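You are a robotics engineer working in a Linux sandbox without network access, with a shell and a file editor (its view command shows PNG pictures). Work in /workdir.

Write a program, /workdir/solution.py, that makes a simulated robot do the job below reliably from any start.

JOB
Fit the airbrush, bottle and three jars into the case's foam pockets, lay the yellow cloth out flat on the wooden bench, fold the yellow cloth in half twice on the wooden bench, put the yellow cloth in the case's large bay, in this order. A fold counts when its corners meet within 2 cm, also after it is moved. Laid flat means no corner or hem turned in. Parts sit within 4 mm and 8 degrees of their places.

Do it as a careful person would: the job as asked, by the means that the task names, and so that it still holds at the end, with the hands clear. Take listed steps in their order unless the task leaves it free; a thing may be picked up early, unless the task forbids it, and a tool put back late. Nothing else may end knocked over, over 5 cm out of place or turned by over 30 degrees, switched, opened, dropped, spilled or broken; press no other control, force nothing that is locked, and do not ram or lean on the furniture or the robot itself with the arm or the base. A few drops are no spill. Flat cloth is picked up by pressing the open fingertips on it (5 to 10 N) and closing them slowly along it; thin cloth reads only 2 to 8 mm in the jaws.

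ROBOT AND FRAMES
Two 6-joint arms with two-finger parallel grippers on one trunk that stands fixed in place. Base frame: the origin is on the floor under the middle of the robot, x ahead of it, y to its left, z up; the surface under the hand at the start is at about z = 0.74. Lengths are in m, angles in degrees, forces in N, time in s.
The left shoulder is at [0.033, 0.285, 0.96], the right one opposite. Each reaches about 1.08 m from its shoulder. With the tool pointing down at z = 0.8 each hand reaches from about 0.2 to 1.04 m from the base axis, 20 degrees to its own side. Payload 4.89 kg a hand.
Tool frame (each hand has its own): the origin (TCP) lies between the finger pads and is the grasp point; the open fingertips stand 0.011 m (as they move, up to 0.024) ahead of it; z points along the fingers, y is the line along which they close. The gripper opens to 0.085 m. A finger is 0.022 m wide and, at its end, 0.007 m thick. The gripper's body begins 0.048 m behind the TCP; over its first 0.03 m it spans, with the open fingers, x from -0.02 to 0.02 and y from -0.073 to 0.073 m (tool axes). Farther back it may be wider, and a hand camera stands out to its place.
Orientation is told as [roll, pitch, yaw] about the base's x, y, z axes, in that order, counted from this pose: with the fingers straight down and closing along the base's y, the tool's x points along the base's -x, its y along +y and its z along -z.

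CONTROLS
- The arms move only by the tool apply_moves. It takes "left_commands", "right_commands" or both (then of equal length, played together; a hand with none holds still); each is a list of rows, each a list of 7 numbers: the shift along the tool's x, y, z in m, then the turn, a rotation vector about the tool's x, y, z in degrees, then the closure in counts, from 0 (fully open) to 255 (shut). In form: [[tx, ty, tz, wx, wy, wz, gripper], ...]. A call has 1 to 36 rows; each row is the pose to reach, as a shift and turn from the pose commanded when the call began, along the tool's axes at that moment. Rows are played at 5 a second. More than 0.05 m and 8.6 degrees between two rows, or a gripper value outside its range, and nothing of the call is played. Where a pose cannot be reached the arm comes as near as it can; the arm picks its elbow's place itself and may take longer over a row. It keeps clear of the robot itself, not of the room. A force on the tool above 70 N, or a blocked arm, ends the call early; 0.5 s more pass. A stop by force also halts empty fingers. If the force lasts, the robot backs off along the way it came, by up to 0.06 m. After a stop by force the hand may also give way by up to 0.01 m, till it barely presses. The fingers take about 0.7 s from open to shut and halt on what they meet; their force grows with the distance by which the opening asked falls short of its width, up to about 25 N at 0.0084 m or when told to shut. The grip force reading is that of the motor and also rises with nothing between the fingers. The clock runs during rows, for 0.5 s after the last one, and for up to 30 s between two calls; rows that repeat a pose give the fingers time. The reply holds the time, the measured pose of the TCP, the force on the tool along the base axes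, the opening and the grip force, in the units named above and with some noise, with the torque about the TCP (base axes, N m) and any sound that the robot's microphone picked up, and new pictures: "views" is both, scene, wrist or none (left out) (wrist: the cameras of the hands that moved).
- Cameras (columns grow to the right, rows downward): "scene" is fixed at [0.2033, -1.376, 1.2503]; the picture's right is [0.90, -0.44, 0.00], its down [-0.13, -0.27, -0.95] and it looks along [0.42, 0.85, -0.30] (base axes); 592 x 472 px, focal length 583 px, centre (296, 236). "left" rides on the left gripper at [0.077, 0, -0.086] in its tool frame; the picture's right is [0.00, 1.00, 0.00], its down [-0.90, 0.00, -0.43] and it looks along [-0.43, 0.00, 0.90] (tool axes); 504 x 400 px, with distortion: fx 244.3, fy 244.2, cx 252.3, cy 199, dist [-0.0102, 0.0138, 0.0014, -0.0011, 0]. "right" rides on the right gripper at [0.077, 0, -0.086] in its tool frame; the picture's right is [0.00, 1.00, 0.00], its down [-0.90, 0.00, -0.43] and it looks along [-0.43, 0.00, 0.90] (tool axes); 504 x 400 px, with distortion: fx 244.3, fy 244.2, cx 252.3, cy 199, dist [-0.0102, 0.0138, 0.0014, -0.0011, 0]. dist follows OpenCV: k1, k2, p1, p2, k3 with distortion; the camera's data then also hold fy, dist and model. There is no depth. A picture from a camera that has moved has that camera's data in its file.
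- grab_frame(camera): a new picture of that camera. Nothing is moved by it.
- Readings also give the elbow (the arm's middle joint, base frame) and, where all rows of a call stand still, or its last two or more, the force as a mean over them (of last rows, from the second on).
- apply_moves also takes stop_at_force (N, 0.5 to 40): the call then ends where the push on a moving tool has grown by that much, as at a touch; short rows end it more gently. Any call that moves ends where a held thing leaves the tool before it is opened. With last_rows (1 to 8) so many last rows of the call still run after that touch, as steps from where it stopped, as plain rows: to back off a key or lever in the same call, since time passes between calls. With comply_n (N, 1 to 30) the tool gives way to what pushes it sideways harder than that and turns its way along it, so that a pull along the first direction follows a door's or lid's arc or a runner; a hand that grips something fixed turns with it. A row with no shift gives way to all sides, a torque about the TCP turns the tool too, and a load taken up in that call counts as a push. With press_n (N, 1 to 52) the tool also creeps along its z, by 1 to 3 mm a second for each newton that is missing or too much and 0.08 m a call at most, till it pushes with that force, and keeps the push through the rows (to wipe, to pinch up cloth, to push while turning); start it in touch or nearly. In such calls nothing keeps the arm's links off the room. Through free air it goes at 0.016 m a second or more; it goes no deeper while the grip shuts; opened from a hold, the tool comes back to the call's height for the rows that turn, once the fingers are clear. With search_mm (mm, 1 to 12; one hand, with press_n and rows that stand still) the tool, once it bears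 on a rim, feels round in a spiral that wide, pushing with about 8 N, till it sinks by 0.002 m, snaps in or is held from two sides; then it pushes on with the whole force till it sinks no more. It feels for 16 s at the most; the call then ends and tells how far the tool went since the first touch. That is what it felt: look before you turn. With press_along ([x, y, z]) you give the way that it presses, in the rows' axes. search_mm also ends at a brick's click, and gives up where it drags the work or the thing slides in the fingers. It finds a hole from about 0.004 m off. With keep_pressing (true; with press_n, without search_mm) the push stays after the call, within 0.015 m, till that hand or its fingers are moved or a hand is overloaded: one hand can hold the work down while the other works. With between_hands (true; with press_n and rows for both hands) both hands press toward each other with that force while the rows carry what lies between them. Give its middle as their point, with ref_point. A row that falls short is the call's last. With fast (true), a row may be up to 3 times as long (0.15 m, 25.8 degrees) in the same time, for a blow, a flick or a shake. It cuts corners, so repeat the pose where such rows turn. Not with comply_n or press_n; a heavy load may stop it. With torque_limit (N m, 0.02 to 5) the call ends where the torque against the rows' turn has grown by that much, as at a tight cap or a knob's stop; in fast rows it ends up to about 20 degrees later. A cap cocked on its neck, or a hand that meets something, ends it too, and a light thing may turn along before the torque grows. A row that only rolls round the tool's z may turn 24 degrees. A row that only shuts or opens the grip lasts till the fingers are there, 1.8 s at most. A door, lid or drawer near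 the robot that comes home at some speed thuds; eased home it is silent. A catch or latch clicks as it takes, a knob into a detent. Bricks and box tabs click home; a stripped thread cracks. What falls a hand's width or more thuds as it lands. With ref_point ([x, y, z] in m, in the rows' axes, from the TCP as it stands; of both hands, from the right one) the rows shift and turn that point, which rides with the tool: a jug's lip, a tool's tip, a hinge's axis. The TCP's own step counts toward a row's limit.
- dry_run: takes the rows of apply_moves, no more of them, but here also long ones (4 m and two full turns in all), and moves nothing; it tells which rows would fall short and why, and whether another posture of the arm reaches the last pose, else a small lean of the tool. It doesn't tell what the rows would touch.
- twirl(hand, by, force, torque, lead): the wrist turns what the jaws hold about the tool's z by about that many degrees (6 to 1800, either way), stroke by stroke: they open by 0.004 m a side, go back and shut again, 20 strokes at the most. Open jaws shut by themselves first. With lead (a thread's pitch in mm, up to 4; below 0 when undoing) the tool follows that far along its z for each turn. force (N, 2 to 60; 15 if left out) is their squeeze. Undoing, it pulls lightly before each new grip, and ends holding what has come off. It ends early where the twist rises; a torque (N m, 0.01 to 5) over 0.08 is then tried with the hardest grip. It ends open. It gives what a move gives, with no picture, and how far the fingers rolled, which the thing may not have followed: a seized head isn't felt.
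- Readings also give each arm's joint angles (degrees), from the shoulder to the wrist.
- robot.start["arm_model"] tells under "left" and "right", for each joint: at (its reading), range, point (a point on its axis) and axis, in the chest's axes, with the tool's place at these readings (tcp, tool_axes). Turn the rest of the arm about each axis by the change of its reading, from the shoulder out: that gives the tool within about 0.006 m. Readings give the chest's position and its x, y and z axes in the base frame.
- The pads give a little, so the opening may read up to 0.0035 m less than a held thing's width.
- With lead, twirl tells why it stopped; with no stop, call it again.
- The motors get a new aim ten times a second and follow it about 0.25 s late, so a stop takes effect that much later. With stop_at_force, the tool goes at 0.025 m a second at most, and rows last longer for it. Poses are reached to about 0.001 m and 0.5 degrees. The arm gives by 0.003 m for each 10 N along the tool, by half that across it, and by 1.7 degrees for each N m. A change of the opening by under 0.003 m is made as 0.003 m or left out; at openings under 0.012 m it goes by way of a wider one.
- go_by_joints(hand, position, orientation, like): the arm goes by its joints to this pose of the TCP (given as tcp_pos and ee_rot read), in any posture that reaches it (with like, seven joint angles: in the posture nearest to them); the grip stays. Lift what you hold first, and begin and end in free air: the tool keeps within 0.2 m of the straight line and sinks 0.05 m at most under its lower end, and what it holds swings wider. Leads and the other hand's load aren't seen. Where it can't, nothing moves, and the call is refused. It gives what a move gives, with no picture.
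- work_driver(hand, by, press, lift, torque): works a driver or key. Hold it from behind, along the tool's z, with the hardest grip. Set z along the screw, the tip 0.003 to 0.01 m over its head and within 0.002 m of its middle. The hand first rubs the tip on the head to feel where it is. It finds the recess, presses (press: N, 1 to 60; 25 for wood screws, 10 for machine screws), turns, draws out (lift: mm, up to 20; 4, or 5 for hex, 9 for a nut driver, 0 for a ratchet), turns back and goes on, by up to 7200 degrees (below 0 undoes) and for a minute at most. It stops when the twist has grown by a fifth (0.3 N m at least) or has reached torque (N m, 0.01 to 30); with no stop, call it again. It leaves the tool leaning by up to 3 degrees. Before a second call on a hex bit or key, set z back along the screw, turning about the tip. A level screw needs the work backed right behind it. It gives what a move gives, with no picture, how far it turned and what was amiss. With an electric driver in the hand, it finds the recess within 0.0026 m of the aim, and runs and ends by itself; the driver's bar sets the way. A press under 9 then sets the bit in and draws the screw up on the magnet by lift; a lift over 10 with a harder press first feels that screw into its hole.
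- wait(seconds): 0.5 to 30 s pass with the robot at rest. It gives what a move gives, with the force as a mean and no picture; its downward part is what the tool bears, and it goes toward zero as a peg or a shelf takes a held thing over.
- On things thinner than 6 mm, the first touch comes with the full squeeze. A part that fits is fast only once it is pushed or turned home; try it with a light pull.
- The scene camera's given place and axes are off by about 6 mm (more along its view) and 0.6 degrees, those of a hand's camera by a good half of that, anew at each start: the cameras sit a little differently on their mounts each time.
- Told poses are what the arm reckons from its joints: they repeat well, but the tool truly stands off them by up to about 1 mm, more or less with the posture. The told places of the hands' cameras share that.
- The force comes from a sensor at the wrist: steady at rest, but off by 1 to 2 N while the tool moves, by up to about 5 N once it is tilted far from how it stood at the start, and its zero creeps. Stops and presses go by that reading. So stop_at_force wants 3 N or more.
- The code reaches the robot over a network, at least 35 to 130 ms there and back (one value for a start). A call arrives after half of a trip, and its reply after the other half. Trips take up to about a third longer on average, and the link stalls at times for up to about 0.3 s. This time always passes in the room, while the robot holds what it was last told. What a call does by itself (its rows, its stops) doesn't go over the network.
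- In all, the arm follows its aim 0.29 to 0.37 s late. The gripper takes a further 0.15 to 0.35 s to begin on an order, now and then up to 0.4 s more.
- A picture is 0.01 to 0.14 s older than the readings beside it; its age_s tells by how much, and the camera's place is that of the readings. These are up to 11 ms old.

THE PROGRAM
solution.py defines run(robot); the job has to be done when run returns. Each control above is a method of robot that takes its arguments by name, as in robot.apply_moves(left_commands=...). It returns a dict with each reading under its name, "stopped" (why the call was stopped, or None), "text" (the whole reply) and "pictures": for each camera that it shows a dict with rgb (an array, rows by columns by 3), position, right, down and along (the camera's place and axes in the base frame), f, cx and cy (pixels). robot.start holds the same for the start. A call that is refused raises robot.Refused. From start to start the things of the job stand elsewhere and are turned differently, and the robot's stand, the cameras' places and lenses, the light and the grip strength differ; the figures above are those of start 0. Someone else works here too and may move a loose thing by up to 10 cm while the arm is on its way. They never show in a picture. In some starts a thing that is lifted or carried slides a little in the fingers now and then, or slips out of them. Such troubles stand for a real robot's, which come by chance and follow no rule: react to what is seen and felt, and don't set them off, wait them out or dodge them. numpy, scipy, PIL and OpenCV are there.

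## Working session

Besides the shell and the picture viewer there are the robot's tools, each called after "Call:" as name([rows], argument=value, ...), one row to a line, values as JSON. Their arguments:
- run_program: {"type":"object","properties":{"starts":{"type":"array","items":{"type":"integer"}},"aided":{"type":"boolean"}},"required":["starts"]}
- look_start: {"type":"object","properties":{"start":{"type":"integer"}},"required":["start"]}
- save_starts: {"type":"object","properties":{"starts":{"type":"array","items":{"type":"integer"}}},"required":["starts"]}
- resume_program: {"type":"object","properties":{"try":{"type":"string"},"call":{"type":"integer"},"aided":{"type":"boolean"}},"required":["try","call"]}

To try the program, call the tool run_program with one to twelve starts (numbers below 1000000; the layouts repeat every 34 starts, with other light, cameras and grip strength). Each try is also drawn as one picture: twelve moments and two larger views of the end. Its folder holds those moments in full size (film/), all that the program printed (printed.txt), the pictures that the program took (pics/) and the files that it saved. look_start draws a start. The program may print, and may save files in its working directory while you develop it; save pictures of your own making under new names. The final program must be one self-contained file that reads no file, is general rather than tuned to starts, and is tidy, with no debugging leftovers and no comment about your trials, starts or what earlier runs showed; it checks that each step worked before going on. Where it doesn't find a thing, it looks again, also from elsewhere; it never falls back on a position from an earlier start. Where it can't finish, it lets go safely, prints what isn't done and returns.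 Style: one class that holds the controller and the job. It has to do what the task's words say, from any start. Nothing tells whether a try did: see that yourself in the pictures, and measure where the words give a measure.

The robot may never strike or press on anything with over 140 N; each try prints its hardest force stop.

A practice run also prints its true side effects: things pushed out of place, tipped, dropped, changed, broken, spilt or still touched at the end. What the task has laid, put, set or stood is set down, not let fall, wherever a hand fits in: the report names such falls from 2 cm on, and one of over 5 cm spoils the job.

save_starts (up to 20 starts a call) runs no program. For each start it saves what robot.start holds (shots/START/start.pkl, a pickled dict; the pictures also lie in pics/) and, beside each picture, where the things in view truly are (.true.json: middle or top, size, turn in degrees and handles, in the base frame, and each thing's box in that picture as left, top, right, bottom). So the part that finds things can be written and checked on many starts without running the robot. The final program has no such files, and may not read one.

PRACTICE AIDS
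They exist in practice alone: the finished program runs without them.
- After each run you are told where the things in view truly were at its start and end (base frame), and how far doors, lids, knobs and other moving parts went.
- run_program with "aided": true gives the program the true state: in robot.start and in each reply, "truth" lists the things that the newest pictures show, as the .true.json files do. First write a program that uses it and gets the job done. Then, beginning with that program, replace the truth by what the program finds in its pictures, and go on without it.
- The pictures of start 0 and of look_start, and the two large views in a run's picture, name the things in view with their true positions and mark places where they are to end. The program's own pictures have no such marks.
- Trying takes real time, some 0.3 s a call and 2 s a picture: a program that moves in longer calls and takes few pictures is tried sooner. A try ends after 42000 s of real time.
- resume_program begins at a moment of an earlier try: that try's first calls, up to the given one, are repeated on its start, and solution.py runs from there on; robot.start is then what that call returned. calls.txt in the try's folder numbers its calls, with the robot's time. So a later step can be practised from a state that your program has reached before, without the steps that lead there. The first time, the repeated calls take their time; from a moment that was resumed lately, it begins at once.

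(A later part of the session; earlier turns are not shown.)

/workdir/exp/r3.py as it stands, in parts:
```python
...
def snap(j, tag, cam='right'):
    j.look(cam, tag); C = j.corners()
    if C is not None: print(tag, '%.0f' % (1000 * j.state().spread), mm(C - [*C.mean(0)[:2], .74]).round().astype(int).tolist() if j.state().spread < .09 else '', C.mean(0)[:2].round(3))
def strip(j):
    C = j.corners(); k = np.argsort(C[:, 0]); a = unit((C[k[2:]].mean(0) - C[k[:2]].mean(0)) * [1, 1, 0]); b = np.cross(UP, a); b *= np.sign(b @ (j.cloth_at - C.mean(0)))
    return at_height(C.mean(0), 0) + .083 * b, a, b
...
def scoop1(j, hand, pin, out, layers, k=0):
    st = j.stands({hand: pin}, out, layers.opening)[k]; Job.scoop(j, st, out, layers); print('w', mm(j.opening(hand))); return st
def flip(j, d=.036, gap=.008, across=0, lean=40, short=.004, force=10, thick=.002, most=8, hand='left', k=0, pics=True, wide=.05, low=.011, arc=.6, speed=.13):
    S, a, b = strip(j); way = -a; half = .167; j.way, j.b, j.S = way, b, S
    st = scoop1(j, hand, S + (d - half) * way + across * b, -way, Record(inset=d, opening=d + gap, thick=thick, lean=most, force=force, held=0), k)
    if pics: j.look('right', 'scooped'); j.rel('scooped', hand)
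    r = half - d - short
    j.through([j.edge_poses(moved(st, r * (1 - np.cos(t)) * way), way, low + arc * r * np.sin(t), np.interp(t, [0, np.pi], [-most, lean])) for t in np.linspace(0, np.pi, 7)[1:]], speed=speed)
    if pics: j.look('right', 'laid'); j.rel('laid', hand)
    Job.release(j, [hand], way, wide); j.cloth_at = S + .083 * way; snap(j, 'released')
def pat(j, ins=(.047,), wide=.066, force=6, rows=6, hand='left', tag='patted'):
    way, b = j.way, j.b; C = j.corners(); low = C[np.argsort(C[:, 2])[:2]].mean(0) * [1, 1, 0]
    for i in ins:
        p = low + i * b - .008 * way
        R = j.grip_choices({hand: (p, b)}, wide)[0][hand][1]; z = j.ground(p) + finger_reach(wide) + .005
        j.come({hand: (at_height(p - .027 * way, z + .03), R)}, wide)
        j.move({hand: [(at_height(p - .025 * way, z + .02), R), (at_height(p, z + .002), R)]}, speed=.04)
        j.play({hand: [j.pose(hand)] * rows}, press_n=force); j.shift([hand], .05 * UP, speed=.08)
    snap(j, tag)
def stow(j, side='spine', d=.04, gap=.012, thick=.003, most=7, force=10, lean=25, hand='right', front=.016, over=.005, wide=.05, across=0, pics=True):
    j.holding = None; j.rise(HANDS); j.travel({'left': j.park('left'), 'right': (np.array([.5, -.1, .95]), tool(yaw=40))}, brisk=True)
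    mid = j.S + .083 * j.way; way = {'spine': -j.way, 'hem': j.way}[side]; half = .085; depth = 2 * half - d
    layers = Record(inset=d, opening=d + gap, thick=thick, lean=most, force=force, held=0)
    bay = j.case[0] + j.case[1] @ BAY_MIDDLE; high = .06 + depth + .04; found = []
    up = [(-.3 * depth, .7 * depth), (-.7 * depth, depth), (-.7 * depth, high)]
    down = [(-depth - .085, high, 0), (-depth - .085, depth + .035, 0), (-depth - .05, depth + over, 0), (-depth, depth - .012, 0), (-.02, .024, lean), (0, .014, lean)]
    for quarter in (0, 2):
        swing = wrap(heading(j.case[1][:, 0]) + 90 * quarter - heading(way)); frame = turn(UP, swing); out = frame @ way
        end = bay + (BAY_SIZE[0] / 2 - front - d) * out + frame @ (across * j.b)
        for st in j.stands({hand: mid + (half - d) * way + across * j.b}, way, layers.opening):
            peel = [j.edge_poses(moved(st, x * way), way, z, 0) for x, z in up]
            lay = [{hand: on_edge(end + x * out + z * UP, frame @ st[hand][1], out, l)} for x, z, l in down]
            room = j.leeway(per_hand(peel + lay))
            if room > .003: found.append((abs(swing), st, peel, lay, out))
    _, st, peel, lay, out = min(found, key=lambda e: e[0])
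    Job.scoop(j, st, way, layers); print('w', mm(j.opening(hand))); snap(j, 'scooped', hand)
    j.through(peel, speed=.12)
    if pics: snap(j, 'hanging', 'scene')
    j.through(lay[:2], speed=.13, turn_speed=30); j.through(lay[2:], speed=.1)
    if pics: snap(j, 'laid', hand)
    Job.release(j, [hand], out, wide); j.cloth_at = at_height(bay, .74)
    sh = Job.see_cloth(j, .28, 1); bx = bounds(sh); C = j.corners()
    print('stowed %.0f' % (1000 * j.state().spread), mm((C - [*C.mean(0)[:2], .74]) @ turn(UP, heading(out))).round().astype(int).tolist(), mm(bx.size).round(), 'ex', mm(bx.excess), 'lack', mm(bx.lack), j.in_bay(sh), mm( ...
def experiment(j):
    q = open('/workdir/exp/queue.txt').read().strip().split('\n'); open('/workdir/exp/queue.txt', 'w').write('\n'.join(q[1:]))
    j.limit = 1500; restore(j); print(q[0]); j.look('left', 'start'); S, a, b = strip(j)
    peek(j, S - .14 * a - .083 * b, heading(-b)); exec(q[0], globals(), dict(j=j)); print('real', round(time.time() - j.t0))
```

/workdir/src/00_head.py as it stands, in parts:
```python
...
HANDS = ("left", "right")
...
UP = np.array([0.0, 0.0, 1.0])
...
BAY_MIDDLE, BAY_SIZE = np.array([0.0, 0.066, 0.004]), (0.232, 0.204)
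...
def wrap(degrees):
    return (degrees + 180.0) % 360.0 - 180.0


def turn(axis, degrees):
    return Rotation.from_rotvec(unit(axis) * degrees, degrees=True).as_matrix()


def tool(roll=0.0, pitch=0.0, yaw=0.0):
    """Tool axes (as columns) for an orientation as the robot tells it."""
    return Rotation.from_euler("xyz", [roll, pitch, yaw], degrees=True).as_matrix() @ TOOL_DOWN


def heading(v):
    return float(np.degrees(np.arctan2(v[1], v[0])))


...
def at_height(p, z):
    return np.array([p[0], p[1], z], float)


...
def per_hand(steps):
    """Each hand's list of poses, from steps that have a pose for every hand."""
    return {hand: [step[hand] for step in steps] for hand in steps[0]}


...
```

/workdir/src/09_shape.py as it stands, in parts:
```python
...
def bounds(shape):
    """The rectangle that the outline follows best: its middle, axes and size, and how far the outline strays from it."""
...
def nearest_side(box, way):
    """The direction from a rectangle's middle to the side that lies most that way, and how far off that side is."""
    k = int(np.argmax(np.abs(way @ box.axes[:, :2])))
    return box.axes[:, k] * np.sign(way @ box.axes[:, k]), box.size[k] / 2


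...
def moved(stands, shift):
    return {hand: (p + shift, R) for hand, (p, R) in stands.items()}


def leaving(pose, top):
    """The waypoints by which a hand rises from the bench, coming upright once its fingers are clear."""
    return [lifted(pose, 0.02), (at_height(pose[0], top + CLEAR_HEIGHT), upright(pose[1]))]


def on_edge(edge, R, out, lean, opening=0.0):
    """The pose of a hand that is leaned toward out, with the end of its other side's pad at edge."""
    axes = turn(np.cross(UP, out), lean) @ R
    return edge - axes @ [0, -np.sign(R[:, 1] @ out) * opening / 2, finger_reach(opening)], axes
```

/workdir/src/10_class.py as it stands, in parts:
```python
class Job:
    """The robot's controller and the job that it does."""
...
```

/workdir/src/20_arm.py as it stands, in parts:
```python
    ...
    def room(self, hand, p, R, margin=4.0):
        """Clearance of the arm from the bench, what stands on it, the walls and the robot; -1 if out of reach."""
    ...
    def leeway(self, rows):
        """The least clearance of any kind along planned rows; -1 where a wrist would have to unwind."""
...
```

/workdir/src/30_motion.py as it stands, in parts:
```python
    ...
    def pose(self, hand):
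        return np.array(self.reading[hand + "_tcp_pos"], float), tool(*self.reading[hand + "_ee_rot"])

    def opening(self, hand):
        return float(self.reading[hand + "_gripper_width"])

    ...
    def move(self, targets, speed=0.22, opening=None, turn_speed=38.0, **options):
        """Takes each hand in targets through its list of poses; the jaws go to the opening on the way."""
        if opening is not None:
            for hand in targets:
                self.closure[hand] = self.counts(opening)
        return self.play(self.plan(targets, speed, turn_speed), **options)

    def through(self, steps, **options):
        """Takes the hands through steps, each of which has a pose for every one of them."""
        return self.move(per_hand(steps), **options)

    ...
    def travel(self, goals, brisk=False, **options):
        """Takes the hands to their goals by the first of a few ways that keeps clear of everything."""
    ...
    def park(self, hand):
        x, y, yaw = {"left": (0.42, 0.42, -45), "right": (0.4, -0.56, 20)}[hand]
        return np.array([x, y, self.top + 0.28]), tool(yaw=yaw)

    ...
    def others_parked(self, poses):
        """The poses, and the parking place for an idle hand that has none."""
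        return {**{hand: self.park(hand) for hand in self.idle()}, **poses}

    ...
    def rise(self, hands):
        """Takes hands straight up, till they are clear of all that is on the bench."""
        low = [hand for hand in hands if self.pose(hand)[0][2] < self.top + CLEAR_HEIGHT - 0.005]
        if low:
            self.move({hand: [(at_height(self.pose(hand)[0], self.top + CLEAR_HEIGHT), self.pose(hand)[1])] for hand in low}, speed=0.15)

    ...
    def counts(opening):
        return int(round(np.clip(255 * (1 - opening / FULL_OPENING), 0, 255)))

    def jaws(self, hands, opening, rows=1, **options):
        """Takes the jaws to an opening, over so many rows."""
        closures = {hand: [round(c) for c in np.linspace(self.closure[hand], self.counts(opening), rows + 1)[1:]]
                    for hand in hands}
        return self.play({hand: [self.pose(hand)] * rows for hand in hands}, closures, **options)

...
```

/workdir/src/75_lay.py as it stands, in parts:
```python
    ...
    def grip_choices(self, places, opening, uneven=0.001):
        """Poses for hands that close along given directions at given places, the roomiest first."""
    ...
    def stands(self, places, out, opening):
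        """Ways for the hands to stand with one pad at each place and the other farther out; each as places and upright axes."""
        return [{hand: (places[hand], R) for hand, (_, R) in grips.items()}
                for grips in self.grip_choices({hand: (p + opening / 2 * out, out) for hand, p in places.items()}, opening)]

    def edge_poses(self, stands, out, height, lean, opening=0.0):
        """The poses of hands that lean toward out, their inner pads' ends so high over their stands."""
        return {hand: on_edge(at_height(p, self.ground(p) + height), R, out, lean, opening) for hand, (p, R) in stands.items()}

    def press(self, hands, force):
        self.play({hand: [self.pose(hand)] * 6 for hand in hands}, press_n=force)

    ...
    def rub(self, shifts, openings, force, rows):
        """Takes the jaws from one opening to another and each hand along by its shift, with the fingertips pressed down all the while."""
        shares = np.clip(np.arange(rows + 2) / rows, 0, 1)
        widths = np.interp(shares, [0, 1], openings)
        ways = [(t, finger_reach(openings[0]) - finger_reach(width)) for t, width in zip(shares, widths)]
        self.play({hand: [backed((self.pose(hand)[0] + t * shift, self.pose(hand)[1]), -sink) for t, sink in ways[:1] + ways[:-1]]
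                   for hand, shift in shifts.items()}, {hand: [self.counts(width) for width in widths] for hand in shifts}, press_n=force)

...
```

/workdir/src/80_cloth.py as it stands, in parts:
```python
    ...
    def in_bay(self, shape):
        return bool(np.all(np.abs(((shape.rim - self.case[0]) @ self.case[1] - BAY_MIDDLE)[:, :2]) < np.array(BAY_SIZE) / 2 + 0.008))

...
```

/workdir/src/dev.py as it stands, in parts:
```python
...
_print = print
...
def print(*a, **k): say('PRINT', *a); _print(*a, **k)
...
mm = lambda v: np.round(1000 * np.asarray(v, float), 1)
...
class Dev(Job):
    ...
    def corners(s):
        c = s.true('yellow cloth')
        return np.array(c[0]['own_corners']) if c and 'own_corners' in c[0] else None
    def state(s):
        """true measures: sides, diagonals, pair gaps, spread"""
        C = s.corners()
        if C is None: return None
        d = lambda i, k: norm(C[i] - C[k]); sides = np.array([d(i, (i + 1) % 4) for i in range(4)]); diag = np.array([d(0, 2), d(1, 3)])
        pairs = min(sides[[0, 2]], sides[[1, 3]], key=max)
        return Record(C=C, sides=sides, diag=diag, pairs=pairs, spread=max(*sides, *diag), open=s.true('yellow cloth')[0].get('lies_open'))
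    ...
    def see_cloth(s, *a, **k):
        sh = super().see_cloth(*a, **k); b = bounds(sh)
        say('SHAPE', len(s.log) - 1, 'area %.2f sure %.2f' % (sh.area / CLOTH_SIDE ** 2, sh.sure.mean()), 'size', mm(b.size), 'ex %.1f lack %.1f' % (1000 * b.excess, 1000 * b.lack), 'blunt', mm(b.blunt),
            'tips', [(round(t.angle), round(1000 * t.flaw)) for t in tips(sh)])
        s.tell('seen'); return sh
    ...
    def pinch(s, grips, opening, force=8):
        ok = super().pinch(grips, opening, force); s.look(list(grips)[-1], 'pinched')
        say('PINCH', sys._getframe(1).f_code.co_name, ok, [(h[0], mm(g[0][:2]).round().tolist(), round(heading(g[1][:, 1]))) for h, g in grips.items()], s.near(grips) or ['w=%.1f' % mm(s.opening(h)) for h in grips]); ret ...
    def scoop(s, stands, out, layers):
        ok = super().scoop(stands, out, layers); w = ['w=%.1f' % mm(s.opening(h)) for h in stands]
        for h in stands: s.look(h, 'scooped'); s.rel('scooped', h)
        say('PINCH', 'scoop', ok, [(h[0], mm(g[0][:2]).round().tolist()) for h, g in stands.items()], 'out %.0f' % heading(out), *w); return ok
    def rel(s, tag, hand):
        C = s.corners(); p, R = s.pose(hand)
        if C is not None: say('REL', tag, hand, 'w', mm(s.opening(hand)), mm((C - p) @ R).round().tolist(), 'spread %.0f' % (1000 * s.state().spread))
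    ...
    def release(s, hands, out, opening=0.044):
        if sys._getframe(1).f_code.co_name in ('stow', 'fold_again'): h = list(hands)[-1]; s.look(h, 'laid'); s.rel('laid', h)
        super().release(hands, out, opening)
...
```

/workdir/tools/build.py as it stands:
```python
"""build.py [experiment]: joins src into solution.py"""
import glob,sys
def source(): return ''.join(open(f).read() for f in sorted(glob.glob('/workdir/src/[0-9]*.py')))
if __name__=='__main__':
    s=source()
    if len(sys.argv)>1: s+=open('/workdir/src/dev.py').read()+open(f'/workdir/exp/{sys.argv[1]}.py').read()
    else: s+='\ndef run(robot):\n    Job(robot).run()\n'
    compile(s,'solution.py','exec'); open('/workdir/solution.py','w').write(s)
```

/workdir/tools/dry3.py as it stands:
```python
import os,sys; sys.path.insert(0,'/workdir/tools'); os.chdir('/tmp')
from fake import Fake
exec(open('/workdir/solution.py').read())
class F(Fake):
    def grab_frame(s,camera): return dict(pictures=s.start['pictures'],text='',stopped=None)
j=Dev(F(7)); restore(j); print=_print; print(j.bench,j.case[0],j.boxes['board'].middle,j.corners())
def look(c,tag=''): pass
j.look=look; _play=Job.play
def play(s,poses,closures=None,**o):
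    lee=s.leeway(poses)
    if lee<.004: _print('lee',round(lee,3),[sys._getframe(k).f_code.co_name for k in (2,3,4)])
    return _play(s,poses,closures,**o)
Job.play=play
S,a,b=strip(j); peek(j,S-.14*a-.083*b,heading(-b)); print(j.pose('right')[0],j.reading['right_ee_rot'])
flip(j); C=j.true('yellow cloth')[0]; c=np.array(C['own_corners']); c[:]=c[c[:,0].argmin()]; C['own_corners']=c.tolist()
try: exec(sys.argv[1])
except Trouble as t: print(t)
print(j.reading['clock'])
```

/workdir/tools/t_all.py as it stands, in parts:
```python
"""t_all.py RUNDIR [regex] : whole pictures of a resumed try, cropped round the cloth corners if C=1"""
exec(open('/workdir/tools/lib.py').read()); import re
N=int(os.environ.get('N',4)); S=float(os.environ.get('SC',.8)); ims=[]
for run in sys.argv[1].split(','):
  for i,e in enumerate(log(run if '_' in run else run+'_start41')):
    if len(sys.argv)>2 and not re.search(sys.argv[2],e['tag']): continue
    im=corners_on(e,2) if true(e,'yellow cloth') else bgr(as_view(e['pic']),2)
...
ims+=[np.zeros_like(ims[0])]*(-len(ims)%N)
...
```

```bash
cd /workdir && python3 - <<'E'
s=open('exp/r3.py').read()
a=s.index('def flip('); b=s.index('def pat(')
s=s[:a]+'''def withdraw(j, st, way, lean, w=.024, fwd=.075, h=.011, end=0):
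    hand = list(st)[0]
    rows = [(0, lean, w / 3), (0, lean, 2 * w / 3), (0, lean, w), (0, lean, w), (0, lean, w)] + [(t * fwd, np.interp(t, [0, .8], [lean, end]), w) for t in np.linspace(0, 1, 9)[1:]]
    j.play(per_hand([j.edge_poses(moved(st, x * way), -way, h, -l, o) for x, l, o in rows]), {hand: [j.counts(o) for x, l, o in rows]})
    j.move({hand: leaving(j.pose(hand), j.top)}, speed=.15)
def flip(j, d=.036, gap=.008, across=0, lean=40, short=.004, force=10, thick=.002, most=8, hand='left', k=0, pics=True, low=.011, arc=.6, speed=.13, **kw):
    S, a, b = strip(j); way = -a; half = .167; j.way, j.b, j.S = way, b, S
    st = scoop1(j, hand, S + (d - half) * way + across * b, -way, Record(inset=d, opening=d + gap, thick=thick, lean=most, force=force, held=0), k)
    if pics: j.look('right', 'scooped'); j.rel('scooped', hand)
    r = half - d - short
    j.through([j.edge_poses(moved(st, r * (1 - np.cos(t)) * way), way, low + arc * r * np.sin(t), np.interp(t, [0, np.pi], [-most, lean])) for t in np.linspace(0, np.pi, 7)[1:]], speed=speed)
    if pics: j.look('right', 'laid'); j.rel('laid', hand)
    withdraw(j, moved(st, 2 * r * way), way, lean, **kw); j.cloth_at = S + .083 * way; snap(j, 'released')
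'''+s[b:]
s=s.replace("""    j.holding = None; j.rise(HANDS); j.travel({'left': j.park('left'), 'right': (np.array([.5, -.1, .95]), tool(yaw=40))}, brisk=True)
    mid = j.S + .083 * j.way; way = {'spine': -j.way, 'hem': j.way}[side]; half = .085; depth = 2 * half - d
""","""    j.holding = None; j.rise(HANDS); j.travel({'left': j.park('left'), 'right': (np.array([.5, -.1, .95]), tool(yaw=40))}, brisk=True)
    bx = bounds(Job.see_cloth(j, .28, 1)); mid = bx.middle; way, half = nearest_side(bx, {'spine': -j.way, 'hem': j.way}[side]); depth = 2 * half - d
    print('packet', mm(bx.size).round(), 'half', mm(half), 'ex', mm(bx.excess), 'lack', mm(bx.lack))
""")
s=s.replace("lean=25, hand='right', front=.016, over=.005, wide=.05,","lean=10, hand='right', front=.024, over=.005, wide=.03,")
s=s.replace("    Job.release(j, [hand], out, wide); j.cloth_at = at_height(bay, .74)","    j.jaws([hand], wide, rows=3); j.move({hand: leaving(j.pose(hand), j.top)}, speed=.12); j.cloth_at = at_height(bay, .74)")
s=s.replace("(-.02, .024, lean), (0, .014, lean)]","(-.02, .028, lean), (0, .02, lean)]")
open('exp/r3.py','w').write(s)
E
python3 tools/build.py r3 && timeout 100 python3 tools/dry3.py "pat(j)" | tail -12; echo "flip(j); pat(j); stow(j)" > exp/queue.txt
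```

```text
namespace(near=0.44999999999999996, far=1.24, left=0.69, right=-0.5) [ 0.685 -0.194  0.74 ] [0.645 0.475 0.   ] [[0.807 0.197 0.741]
 [0.807 0.204 0.743]
 [0.475 0.189 0.744]
 [0.476 0.184 0.741]]
[0.5092 0.003  0.8186] [-0.0, -45.0, 92.4]
w 2.0
released 332  [0.641 0.194]
patted 0 [[0, 0, 4], [0, 0, 4], [0, 0, 4], [0, 0, 4]] [0.475 0.189]
34.199999999999996
```

Call:
resume_program(try="025_start41", call=435, aided=true)

```text
start 41: the program ran to its end; ended at 875 s after 30 calls; force stops 0; side effects: none; picture: runs/027_start41/film.png
truly, at the start (base frame, m): airbrush case middle [0.685, -0.194, 0.755], turned 175.0 degrees; airbrush middle [0.579, 0.435, 0.755], turned -90.0 degrees; mixing jar middle [0.686, 0.524, 0.771], turned -161.0 degrees; mixing jar middle [0.524, 0.287, 0.756], turned 0.0 degrees; mixing jar middle [0.659, 0.375, 0.771], turned -23.0 degrees; cleaner bottle middle [0.834, 0.342, 0.76], turned 84.0 degrees; yellow cloth middle [0.641, 0.171, 0.768], its own corners [[0.631, 0.152, 0.741], [0.712, 0.068, 0.746], [0.605, 0.219, 0.756], [0.607, 0.294, 0.741]], 19% lying open; wooden bench top [0.845, 0.095, 0.74], turned -90.0 degrees; case's large bay top [0.679, -0.26, 0.744], turned 175.0 degrees; airbrush board middle [0.645, 0.435, 0.744], turned -90.0 degrees
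truly, at the end (base frame, m): airbrush case middle [0.685, -0.194, 0.755], turned 175.0 degrees; airbrush middle [0.702, -0.065, 0.759], turned 175.0 degrees; mixing jar middle [0.667, -0.127, 0.775], turned -1.0 degrees; mixing jar middle [0.779, -0.136, 0.775], turned -2.0 degrees; mixing jar middle [0.723, -0.132, 0.775], turned 139.0 degrees; cleaner bottle middle [0.608, -0.118, 0.794], turned -26.0 degrees; yellow cloth middle [0.56, 0.111, 0.745], its own corners [[0.477, 0.181, 0.753], [0.478, 0.188, 0.747], [0.478, 0.189, 0.743], [0.478, 0.183, 0.741]], 26% lying open; wooden bench top [0.845, 0.095, 0.74], turned -90.0 degrees; case's large bay top [0.679, -0.26, 0.744], turned 175.0 degrees
flip(j); pat(j); stow(j)
w 4.3
released 15 [[1, -4, 16], [0, 3, 8], [0, 4, 3], [0, -2, 1]] [0.478 0.185]
patted 13 [[-1, -4, 13], [0, 3, 7], [0, 4, 3], [0, -2, 1]] [0.478 0.185]
packet [170. 170.] half 85.1 ex 5.6 lack 3.2
ERR ValueError('min() iterable argument is empty')
```

```bash
cd /workdir && cat > /tmp/dbg.py <<'E'
exec(open('/workdir/tools/dry3.py').read().split("flip(j);")[0].replace("j.look=look","j.look=look; j.way=np.array([-1.,0,0]); j.b=np.array([0,-1.,0])"))
bounds=lambda sh: Record(middle=np.array([.56,.111,0]),axes=turn(UP,2),size=np.array([.17,.17]),excess=0,lack=0)
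Job.see_cloth=lambda *a: None
_l=Job.leeway
def lw(s,p):
    r=_l(s,p)
    if sys._getframe(1).f_code.co_name=='stow': _print('room',round(r,3),[round(s.room('right',*q),3) for q in p['right']])
    return r
Job.leeway=lw
stow(j)
E
timeout 100 python3 /tmp/dbg.py 2>&1 | tail -12; sed -n 60,98p src/20_arm.py; N=3 SC=1 python3 tools/t_all.py 027
```

```text
room 0.039 [0.147, 0.186, 0.271, 0.222, 0.167, 0.136, 0.115, 0.047, 0.039]
w 2.0
scooped 332  [0.641 0.194]
hanging 332  [0.641 0.194]
laid 332  [0.641 0.194]
Traceback (most recent call last):
  File "/tmp/dbg.py", line 10, in <module>
    stow(j)
    ~~~~^^^
  File "<string>", line 2495, in stow
  File "<string>", line 2206, in in_bay
AttributeError: 'NoneType' object has no attribute 'rim'
                 (q.centre - 0.015 * z, p - 0.09 * z, 0.047, 5)]
        balls = [np.c_[np.linspace(a, b, count), np.full(count, radius)] for a, b, radius, count in links]
        return np.vstack(balls + [np.c_[p + HAND_BALLS[:, :3] @ R.T, HAND_BALLS[:, 3]]])

    def room(self, hand, p, R, margin=4.0):
        """Clearance of the arm from the bench, what stands on it, the walls and the robot; -1 if out of reach."""
        balls = self.outline(hand, p, R, margin)
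        if balls is None:
            return -1.0
        x, y, z, radius = balls[8:-3].T
        gaps = [z - self.top, np.maximum(x - 0.17, z - 0.9), self.bench.left - y, self.bench.far - x]
        gaps += [np.hypot(np.maximum(outside(box, balls[8:-3]), 0), np.maximum(z - box.top, 0)) for box in self.boxes.values()]
        upper_arm, wrist = balls[:4], balls[15:]
        return float(min(np.min(np.array(gaps) - radius), gap_between(upper_arm, wrist)))

    def apart(self, poses):
        """Clearance between the two arms; a hand that isn't named stays where it is."""
        balls = [self.outline(hand, *poses.get(hand, self.pose(hand)), margin=-2.0) for hand in HANDS]
        return -1.0 if balls[0] is None or balls[1] is None else gap_between(*balls)

    def within_arms(self, poses):
        """The poses, shifted toward the robot or away from it by as little as it takes to give the arms room."""
        tries = (moved(poses, [shift, 0, 0]) for shift in sorted(np.arange(-0.2, 0.1, 0.02), key=abs))
        return next((tried for tried in tries if min(self.room(hand, *tried[hand]) for hand in tried) > 0.005), poses)

    def leeway(self, rows):
        """The least clearance of any kind along planned rows; -1 where a wrist would have to unwind."""
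        total = len(next(iter(rows.values())))
        least, rolls = 1.0, None
        for k in sorted({*range(0, total, 1 + total // 12), total - 1}):
            poses = {hand: rows[hand][k] for hand in rows}
            least = min(least, self.apart(poses), *(self.room(hand, *poses[hand], margin=2.0) for hand in poses))
            if least <= -1:
                break
            before, rolls = rolls, np.array([self.posture(hand, *poses[hand]).joints[5] for hand in poses])
            if before is not None and np.abs(rolls - before).max() > 180:
                return -1.0
        return least
```

View /workdir/v/a.png

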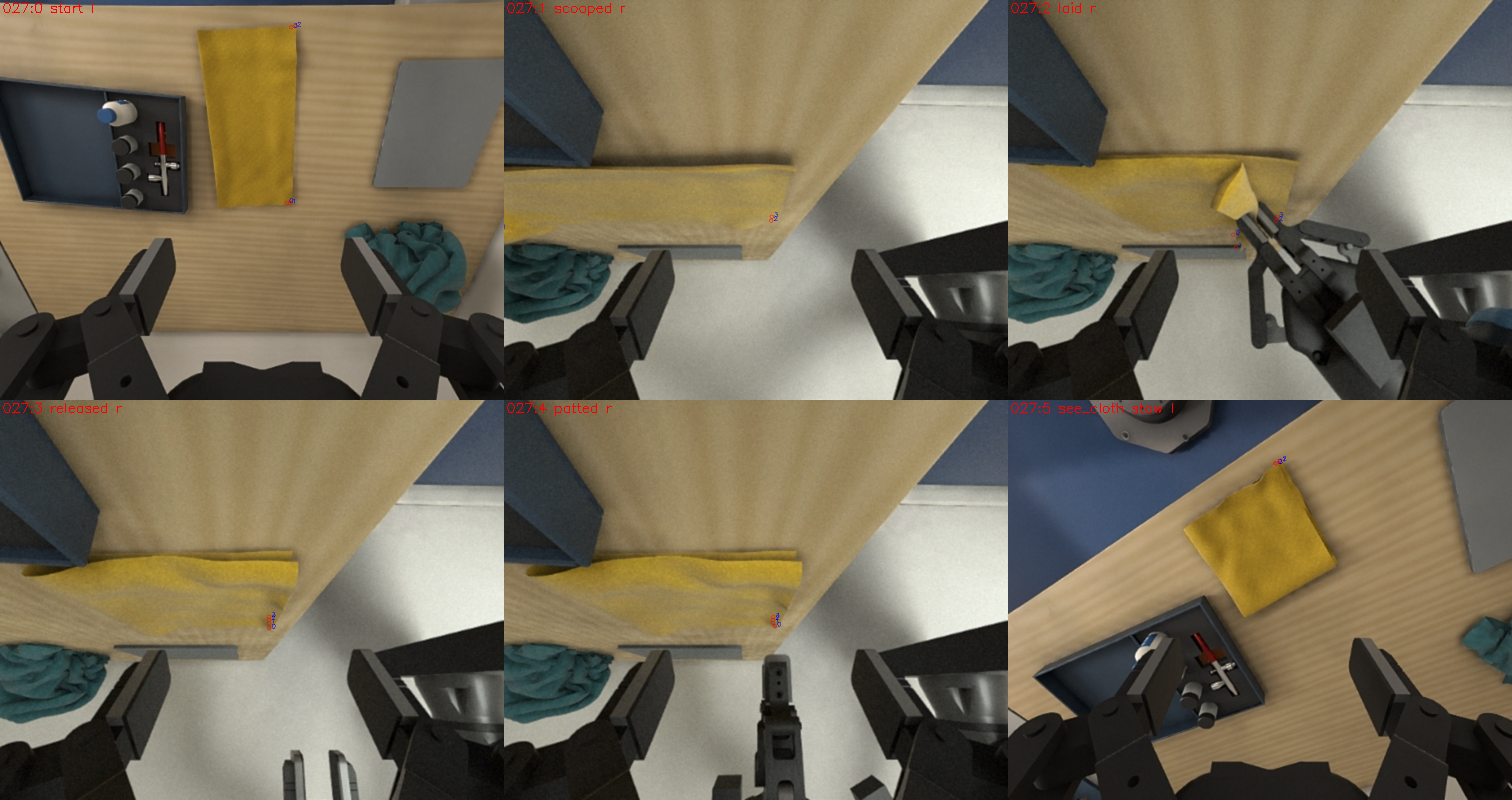

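```bash
cd /workdir && sed -i 's/room = j.leeway(per_hand(peel + lay))/room = j.leeway(per_hand([j.others_parked(q) for q in peel + lay]))/' exp/r3.py && python3 tools/build.py r3 && echo "flip(j, pics=False); stow(j)" > exp/queue.txt
```

```text
(no output)
```

Call:
resume_program(try="025_start41", call=435, aided=true)

```text
start 41: the program ran to its end; ended at 896 s after 39 calls; force stops 0; side effects: none; picture: runs/028_start41/film.png
truly, at the start (base frame, m): airbrush case middle [0.685, -0.194, 0.755], turned 175.0 degrees; airbrush middle [0.579, 0.435, 0.755], turned -90.0 degrees; mixing jar middle [0.686, 0.524, 0.771], turned -161.0 degrees; mixing jar middle [0.524, 0.287, 0.756], turned 0.0 degrees; mixing jar middle [0.659, 0.375, 0.771], turned -23.0 degrees; cleaner bottle middle [0.834, 0.342, 0.76], turned 84.0 degrees; yellow cloth middle [0.641, 0.171, 0.768], its own corners [[0.631, 0.152, 0.741], [0.712, 0.068, 0.746], [0.605, 0.219, 0.756], [0.607, 0.294, 0.741]], 19% lying open; wooden bench top [0.845, 0.095, 0.74], turned -90.0 degrees; case's large bay top [0.679, -0.26, 0.744], turned 175.0 degrees; airbrush board middle [0.645, 0.435, 0.744], turned -90.0 degrees
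truly, at the end (base frame, m): airbrush case middle [0.685, -0.194, 0.755], turned 175.0 degrees; airbrush middle [0.702, -0.065, 0.759], turned 175.0 degrees; mixing jar middle [0.667, -0.127, 0.775], turned -1.0 degrees; mixing jar middle [0.779, -0.136, 0.775], turned -2.0 degrees; mixing jar middle [0.723, -0.132, 0.775], turned 139.0 degrees; cleaner bottle middle [0.608, -0.118, 0.794], turned -26.0 degrees; yellow cloth middle [0.671, -0.26, 0.748], its own corners [[0.608, -0.173, 0.76], [0.603, -0.17, 0.751], [0.583, -0.186, 0.747], [0.592, -0.185, 0.745]], 28% lying open; wooden bench top [0.845, 0.095, 0.74], turned -90.0 degrees; case's large bay top [0.679, -0.26, 0.744], turned 175.0 degrees; airbrush board middle [0.645, 0.475, 0.744], turned -90.0 degrees
flip(j, pics=False); stow(j)
w 4.3
released 14 [[2, -2, 15], [0, 3, 7], [0, 2, 3], [0, -3, 1]] [0.478 0.186]
packet [170. 171.] half 84.9 ex 4.7 lack 2.6
w 12.7
scooped 15 [[3, -2, 15], [-1, 4, 7], [0, 2, 3], [-1, -4, 1]] [0.472 0.186]
hanging 41 [[-16, 7, 97], [-4, 10, 92], [6, -9, 68], [14, -8, 73]] [0.524 0.176]
laid 31 [[12, 6, 20], [6, 8, 10], [-14, -8, 7], [-4, -6, 5]] [ 0.596 -0.178]
stowed 31 [[11, 6, 20], [6, 9, 11], [-13, -9, 7], [-4, -7, 5]] [171. 178.] ex 6.4 lack 10.2 True [8.1 2.5]
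real 228
```

```bash
cd /workdir && python3 - <<'E'
s=open('exp/r3.py').read()
a=s.index('def stow('); b=s.index('def experiment(')
s=s[:a]+'''def stow(j, side='spine', grip='scoop', d=.04, gap=.012, thick=.003, most=7, force=10, lean=10, hand='right', front=.024, over=.005, wide=.03, across=0, pics=True, op=.05, low=.02, back=.085, rel='open', straight=False):
    j.holding = None; j.rise(HANDS); j.travel({'left': j.park('left'), 'right': (np.array([.5, -.1, .95]), tool(yaw=40))}, brisk=True)
    bx = bounds(Job.see_cloth(j, .28, 1)); mid = bx.middle; way, half = nearest_side(bx, {'spine': -j.way, 'hem': j.way, 'side': -j.b}[side]); depth = 2 * half - d
    aside = nearest_side(bx, j.way if side == 'side' else -j.b)[0]
    print('packet', mm(bx.size).round(), 'ex', mm(bx.excess), 'lack', mm(bx.lack))
    layers = Record(inset=d, opening=d + gap, thick=thick, lean=most, force=force, held=0)
    bay = j.case[0] + j.case[1] @ BAY_MIDDLE; high = .06 + depth + .04; found = []
    up = [(-.3 * depth, .7 * depth), (-.7 * depth, depth), (-.7 * depth, high)] if not straight else [(0, .7 * depth), (0, high)]
    down = [(-depth - back, high, 0), (-depth - back, depth + .035, 0), (-depth - back + .035, depth + over, 0), (-depth, depth - .012, 0), (-.02, low + .008, lean), (0, low, lean)]
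    pin = mid + (half - d) * way + across * aside
    sts = j.stands({hand: pin}, way, layers.opening) if grip == 'scoop' else j.grip_choices({hand: (pin, aside)}, op)
    for quarter in (0, 2):
        swing = wrap(heading(j.case[1][:, 0]) + 90 * quarter - heading(way)); frame = turn(UP, swing); out = frame @ way
        end = bay + (BAY_SIZE[0] / 2 - front - d) * out + frame @ (across * aside)
        for st in sts:
            peel = [j.edge_poses(moved(st, x * way), way, z, 0) for x, z in up]
            lay = [{hand: on_edge(end + x * out + z * UP, frame @ st[hand][1], out, l)} for x, z, l in down]
            room = j.leeway(per_hand([j.others_parked(q) for q in peel + lay]))
            if room > .003: found.append((abs(swing), st, peel, lay, out, end, frame))
    _, st, peel, lay, out, end, frame = min(found, key=lambda e: e[0])
    if grip == 'scoop': Job.scoop(j, st, way, layers)
    else: Job.pinch(j, st, op, force)
    print('w', mm(j.opening(hand))); snap(j, 'scooped', hand)
    j.through(peel, speed=.12)
    if pics: snap(j, 'hanging', 'scene')
    j.through(lay[:2], speed=.13, turn_speed=30); j.through(lay[2:], speed=.1)
    if pics: snap(j, 'laid', hand)
    if rel == 'open': j.jaws([hand], wide, rows=3); j.move({hand: leaving(j.pose(hand), j.top)}, speed=.12)
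    if rel == 'unpinch': j.press([hand], 5); j.rub({hand: 0.0}, (0.0, op), 5, 4); j.rise([hand])
    if rel == 'withdraw': withdraw(j, {hand: (end, frame @ st[hand][1])}, out, lean, w=wide, fwd=d + front - .016, h=low + .004)
    j.cloth_at = at_height(bay, .74)
    sh = Job.see_cloth(j, .28, 1); bx = bounds(sh); C = j.corners()
    print('stowed %.0f' % (1000 * j.state().spread), mm((C - [*C.mean(0)[:2], .74]) @ turn(UP, heading(out))).round().astype(int).tolist(), mm(bx.size).round(), 'ex', mm(bx.excess), 'lack', mm(bx.lack), j.in_bay(sh), mm((bx.middle - bay) @ j.case[1])[:2])
'''+s[b:]
open('exp/r3.py','w').write(s)
E
python3 tools/build.py r3 && cat > exp/queue.txt <<'E'
flip(j, pics=False); stow(j, grip='pinch', d=.009, op=.05, force=8, lean=0, low=.012, rel='unpinch')
flip(j, pics=False); stow(j, side='side', d=.064, gap=.01, thick=.0033, force=11, across=.035, lean=25, low=.011, wide=.024, rel='withdraw', front=.02)
E
N=3 SC=1 python3 tools/t_all.py 028
```

```text
(no output)
```

Call:
resume_program(try="025_start41", call=435, aided=true)

```text
start 41: the program ran to its end; ended at 903 s after 40 calls; force stops 0; side effects: none; picture: runs/029_start41/film.png
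truly, at the start (base frame, m): airbrush case middle [0.685, -0.194, 0.755], turned 175.0 degrees; airbrush middle [0.579, 0.435, 0.755], turned -90.0 degrees; mixing jar middle [0.686, 0.524, 0.771], turned -161.0 degrees; mixing jar middle [0.524, 0.287, 0.756], turned 0.0 degrees; mixing jar middle [0.659, 0.375, 0.771], turned -23.0 degrees; cleaner bottle middle [0.834, 0.342, 0.76], turned 84.0 degrees; yellow cloth middle [0.641, 0.171, 0.768], its own corners [[0.631, 0.152, 0.741], [0.712, 0.068, 0.746], [0.605, 0.219, 0.756], [0.607, 0.294, 0.741]], 19% lying open; wooden bench top [0.845, 0.095, 0.74], turned -90.0 degrees; case's large bay top [0.679, -0.26, 0.744], turned 175.0 degrees; airbrush board middle [0.645, 0.435, 0.744], turned -90.0 degrees
truly, at the end (base frame, m): airbrush case middle [0.685, -0.194, 0.755], turned 175.0 degrees; airbrush middle [0.702, -0.065, 0.759], turned 175.0 degrees; mixing jar middle [0.667, -0.127, 0.775], turned -1.0 degrees; mixing jar middle [0.779, -0.136, 0.775], turned -2.0 degrees; mixing jar middle [0.723, -0.132, 0.775], turned 139.0 degrees; cleaner bottle middle [0.608, -0.118, 0.794], turned -26.0 degrees; yellow cloth middle [0.656, -0.263, 0.76], its own corners [[0.637, -0.264, 0.765], [0.533, -0.289, 0.785], [0.542, -0.242, 0.745], [0.593, -0.255, 0.745]], 22% lying open; wooden bench top [0.845, 0.095, 0.74], turned -90.0 degrees; case's large bay top [0.679, -0.26, 0.744], turned 175.0 degrees; airbrush board middle [0.645, 0.475, 0.744], turned -90.0 degrees
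flip(j, pics=False); stow(j, grip='pinch', d=.009, op=.05, force=8, lean=0, low=.012, rel='unpinch')
w 4.3
released 15 [[2, -3, 16], [-1, 2, 7], [-1, 3, 3], [-1, -3, 1]] [0.478 0.186]
packet [169. 169.] ex 6.3 lack 3.1
w 2.0
scooped 38 [[21, 6, 24], [-7, 0, 8], [-8, 0, 3], [-7, -5, 1]] [0.489 0.177]
hanging 139  [0.524 0.107]
laid 109  [ 0.576 -0.262]
stowed 109 [[61, 4, 25], [-41, -30, 45], [-36, 17, 5], [16, 9, 5]] [213. 115.] ex 19.5 lack 25.6 False [25.4  2.6]
real 264
```

Call:
resume_program(try="025_start41", call=435, aided=true)

```text
start 41: the program ran to its end; ended at 899 s after 39 calls; force stops 0; side effects: none; picture: runs/030_start41/film.png
truly, at the start (base frame, m): airbrush case middle [0.685, -0.194, 0.755], turned 175.0 degrees; airbrush middle [0.579, 0.435, 0.755], turned -90.0 degrees; mixing jar middle [0.686, 0.524, 0.771], turned -161.0 degrees; mixing jar middle [0.524, 0.287, 0.756], turned 0.0 degrees; mixing jar middle [0.659, 0.375, 0.771], turned -23.0 degrees; cleaner bottle middle [0.834, 0.342, 0.76], turned 84.0 degrees; yellow cloth middle [0.641, 0.171, 0.768], its own corners [[0.631, 0.152, 0.741], [0.712, 0.068, 0.746], [0.605, 0.219, 0.756], [0.607, 0.294, 0.741]], 19% lying open; wooden bench top [0.845, 0.095, 0.74], turned -90.0 degrees; case's large bay top [0.679, -0.26, 0.744], turned 175.0 degrees; airbrush board middle [0.645, 0.435, 0.744], turned -90.0 degrees
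truly, at the end (base frame, m): airbrush case middle [0.685, -0.194, 0.755], turned 175.0 degrees; airbrush middle [0.702, -0.065, 0.759], turned 175.0 degrees; mixing jar middle [0.667, -0.127, 0.775], turned -1.0 degrees; mixing jar middle [0.779, -0.136, 0.775], turned -2.0 degrees; mixing jar middle [0.723, -0.132, 0.775], turned 139.0 degrees; cleaner bottle middle [0.608, -0.118, 0.794], turned -26.0 degrees; yellow cloth middle [0.655, -0.268, 0.751], its own corners [[0.564, -0.328, 0.751], [0.564, -0.33, 0.745], [0.569, -0.334, 0.745], [0.579, -0.333, 0.745]], 24% lying open; wooden bench top [0.845, 0.095, 0.74], turned -90.0 degrees; case's large bay top [0.679, -0.26, 0.744], turned 175.0 degrees; airbrush board middle [0.645, 0.475, 0.744], turned -90.0 degrees
flip(j, pics=False); stow(j, side='side', d=.064, gap=.01, thick=.0033, force=11, across=.035, lean=25, low=.011, wide=.024, rel='withdraw', front=.02)
w 4.3
released 15 [[1, -3, 16], [-1, 3, 8], [0, 3, 3], [0, -3, 1]] [0.479 0.186]
packet [170. 170.] ex 7.3 lack 3.6
w 8.0
scooped 25 [[2, 2, 37], [-4, 2, 29], [-2, -2, 23], [4, -2, 12]] [0.494 0.15 ]
hanging 23 [[1, 1, 225], [-3, 1, 218], [-4, -4, 210], [5, 1, 202]] [0.496 0.075]
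laid 20 [[-4, -2, 21], [-3, -4, 16], [3, -2, 10], [3, 7, 5]] [ 0.618 -0.326]
stowed 17 [[5, -3, 11], [5, -1, 5], [0, 3, 5], [-10, 1, 5]] [164. 169.] ex 10.8 lack 13.5 True [20.7  8.6]
real 220
```

```bash
cd /workdir && rm -f v/a.png && N=4 SC=.9 python3 tools/t_all.py 028,029,030 "scooped|hanging|laid|see_cloth" ; grep "^   \[" runs/030_start41/dev.txt | tail -14 | cut -c1-170
```

```text
   [16 857/71] l [0.4196, 0.4196, 1.0214] [0.4, -0.2, -45.0] w=0.0237 F=[0.2, 1.5, 0.6] | r [0.4991, -0.1002, 0.9495] [0.2, -0.3, 39.9] w=0.0853 F=[-0.5, 0.5, 0.1] move h
   [17 859/73] l [0.5568, 0.1154, 1.0187] [-0.1, 0.1, -59.8] w=0.0853 F=[0.6, 1.0, -0.3] | r [0.401, -0.5598, 1.02] [0.0, -0.3, 20.4] w=0.0853 F=[-0.4, 0.0, 0.2] move hur
   [20 864/77] l [0.4207, 0.4203, 1.0215] [-0.3, 0.0, -45.1] w=0.0853 F=[0.3, 1.3, 0.8] | r [0.5301, 0.1652, 0.8905] [-2.5, 0.1, 2.1] w=0.0743 F=[0.2, 0.1, -0.1] move hur
   [21 866/79] r [0.5294, 0.1652, 0.7818] [-2.4, 0.0, 2.1] w=0.0743 F=[-0.5, 0.1, 0.2] move come lee 0.072 
   [22 868/81] r [0.5282, 0.1655, 0.7627] [-2.4, 0.0, 2.1] w=0.0743 F=[-0.7, 0.3, 0.7] move touch_down lee 0.053 
   [23 870/90] r [0.5279, 0.1658, 0.7566] [-2.4, -0.1, 2.1] w=0.0756 F=[-1.2, -0.7, 11.6] T=[-0.07, -0.03, 0.04] press touch_down lee 0.053 
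   [24 874/112] r [0.5302, 0.1322, 0.767] [-6.7, -0.2, 2.2] w=0.0084 F=[0.0, 2.9, 7.6] T=[-0.06, 0.04, 0.0] scoop stow lee 0.047 
   [25 875/120] r [0.5293, 0.1304, 0.7828] [-6.9, -0.1, 2.2] w=0.008 F=[-0.1, -0.1, -0.4] move shift lee 0.058 
   [28 879/139] r [0.5322, 0.0534, 0.969] [-0.1, 0.0, 2.2] w=0.008 F=[-0.6, 0.1, 0.0] move through lee 0.079 
   [31 886/171] r [0.8348, -0.3075, 0.9069] [-0.1, -0.1, 85.1] w=0.0071 F=[-0.7, 0.3, 0.3] move through lee 0.166 
   [32 889/190] r [0.6339, -0.2907, 0.7774] [-24.8, -0.2, 85.1] w=0.0071 F=[0.6, 0.0, 0.8] move through lee 0.012 
   [35 894/212] r [0.5887, -0.2863, 0.7814] [-0.3, 0.2, 85.1] w=0.0239 F=[0.1, 0.0, 0.3] withdraw stow lee 0.018 
   [36 896/218] r [0.5886, -0.2868, 0.8906] [0.0, -0.1, 85.1] w=0.0239 F=[-0.4, 0.2, -0.1] move withdraw lee 0.055 
   [37 897/219] l [0.4208, 0.42, 1.0198] [0.3, 0.1, -45.1] w=0.0853 F=[0.9, 0.5, -0.1] | r [0.68, -0.27, 1.0192] [0.0, 0.0, 89.7] w=0.0853 F=[-0.2, 0.0, -0.1] move hurry 
```

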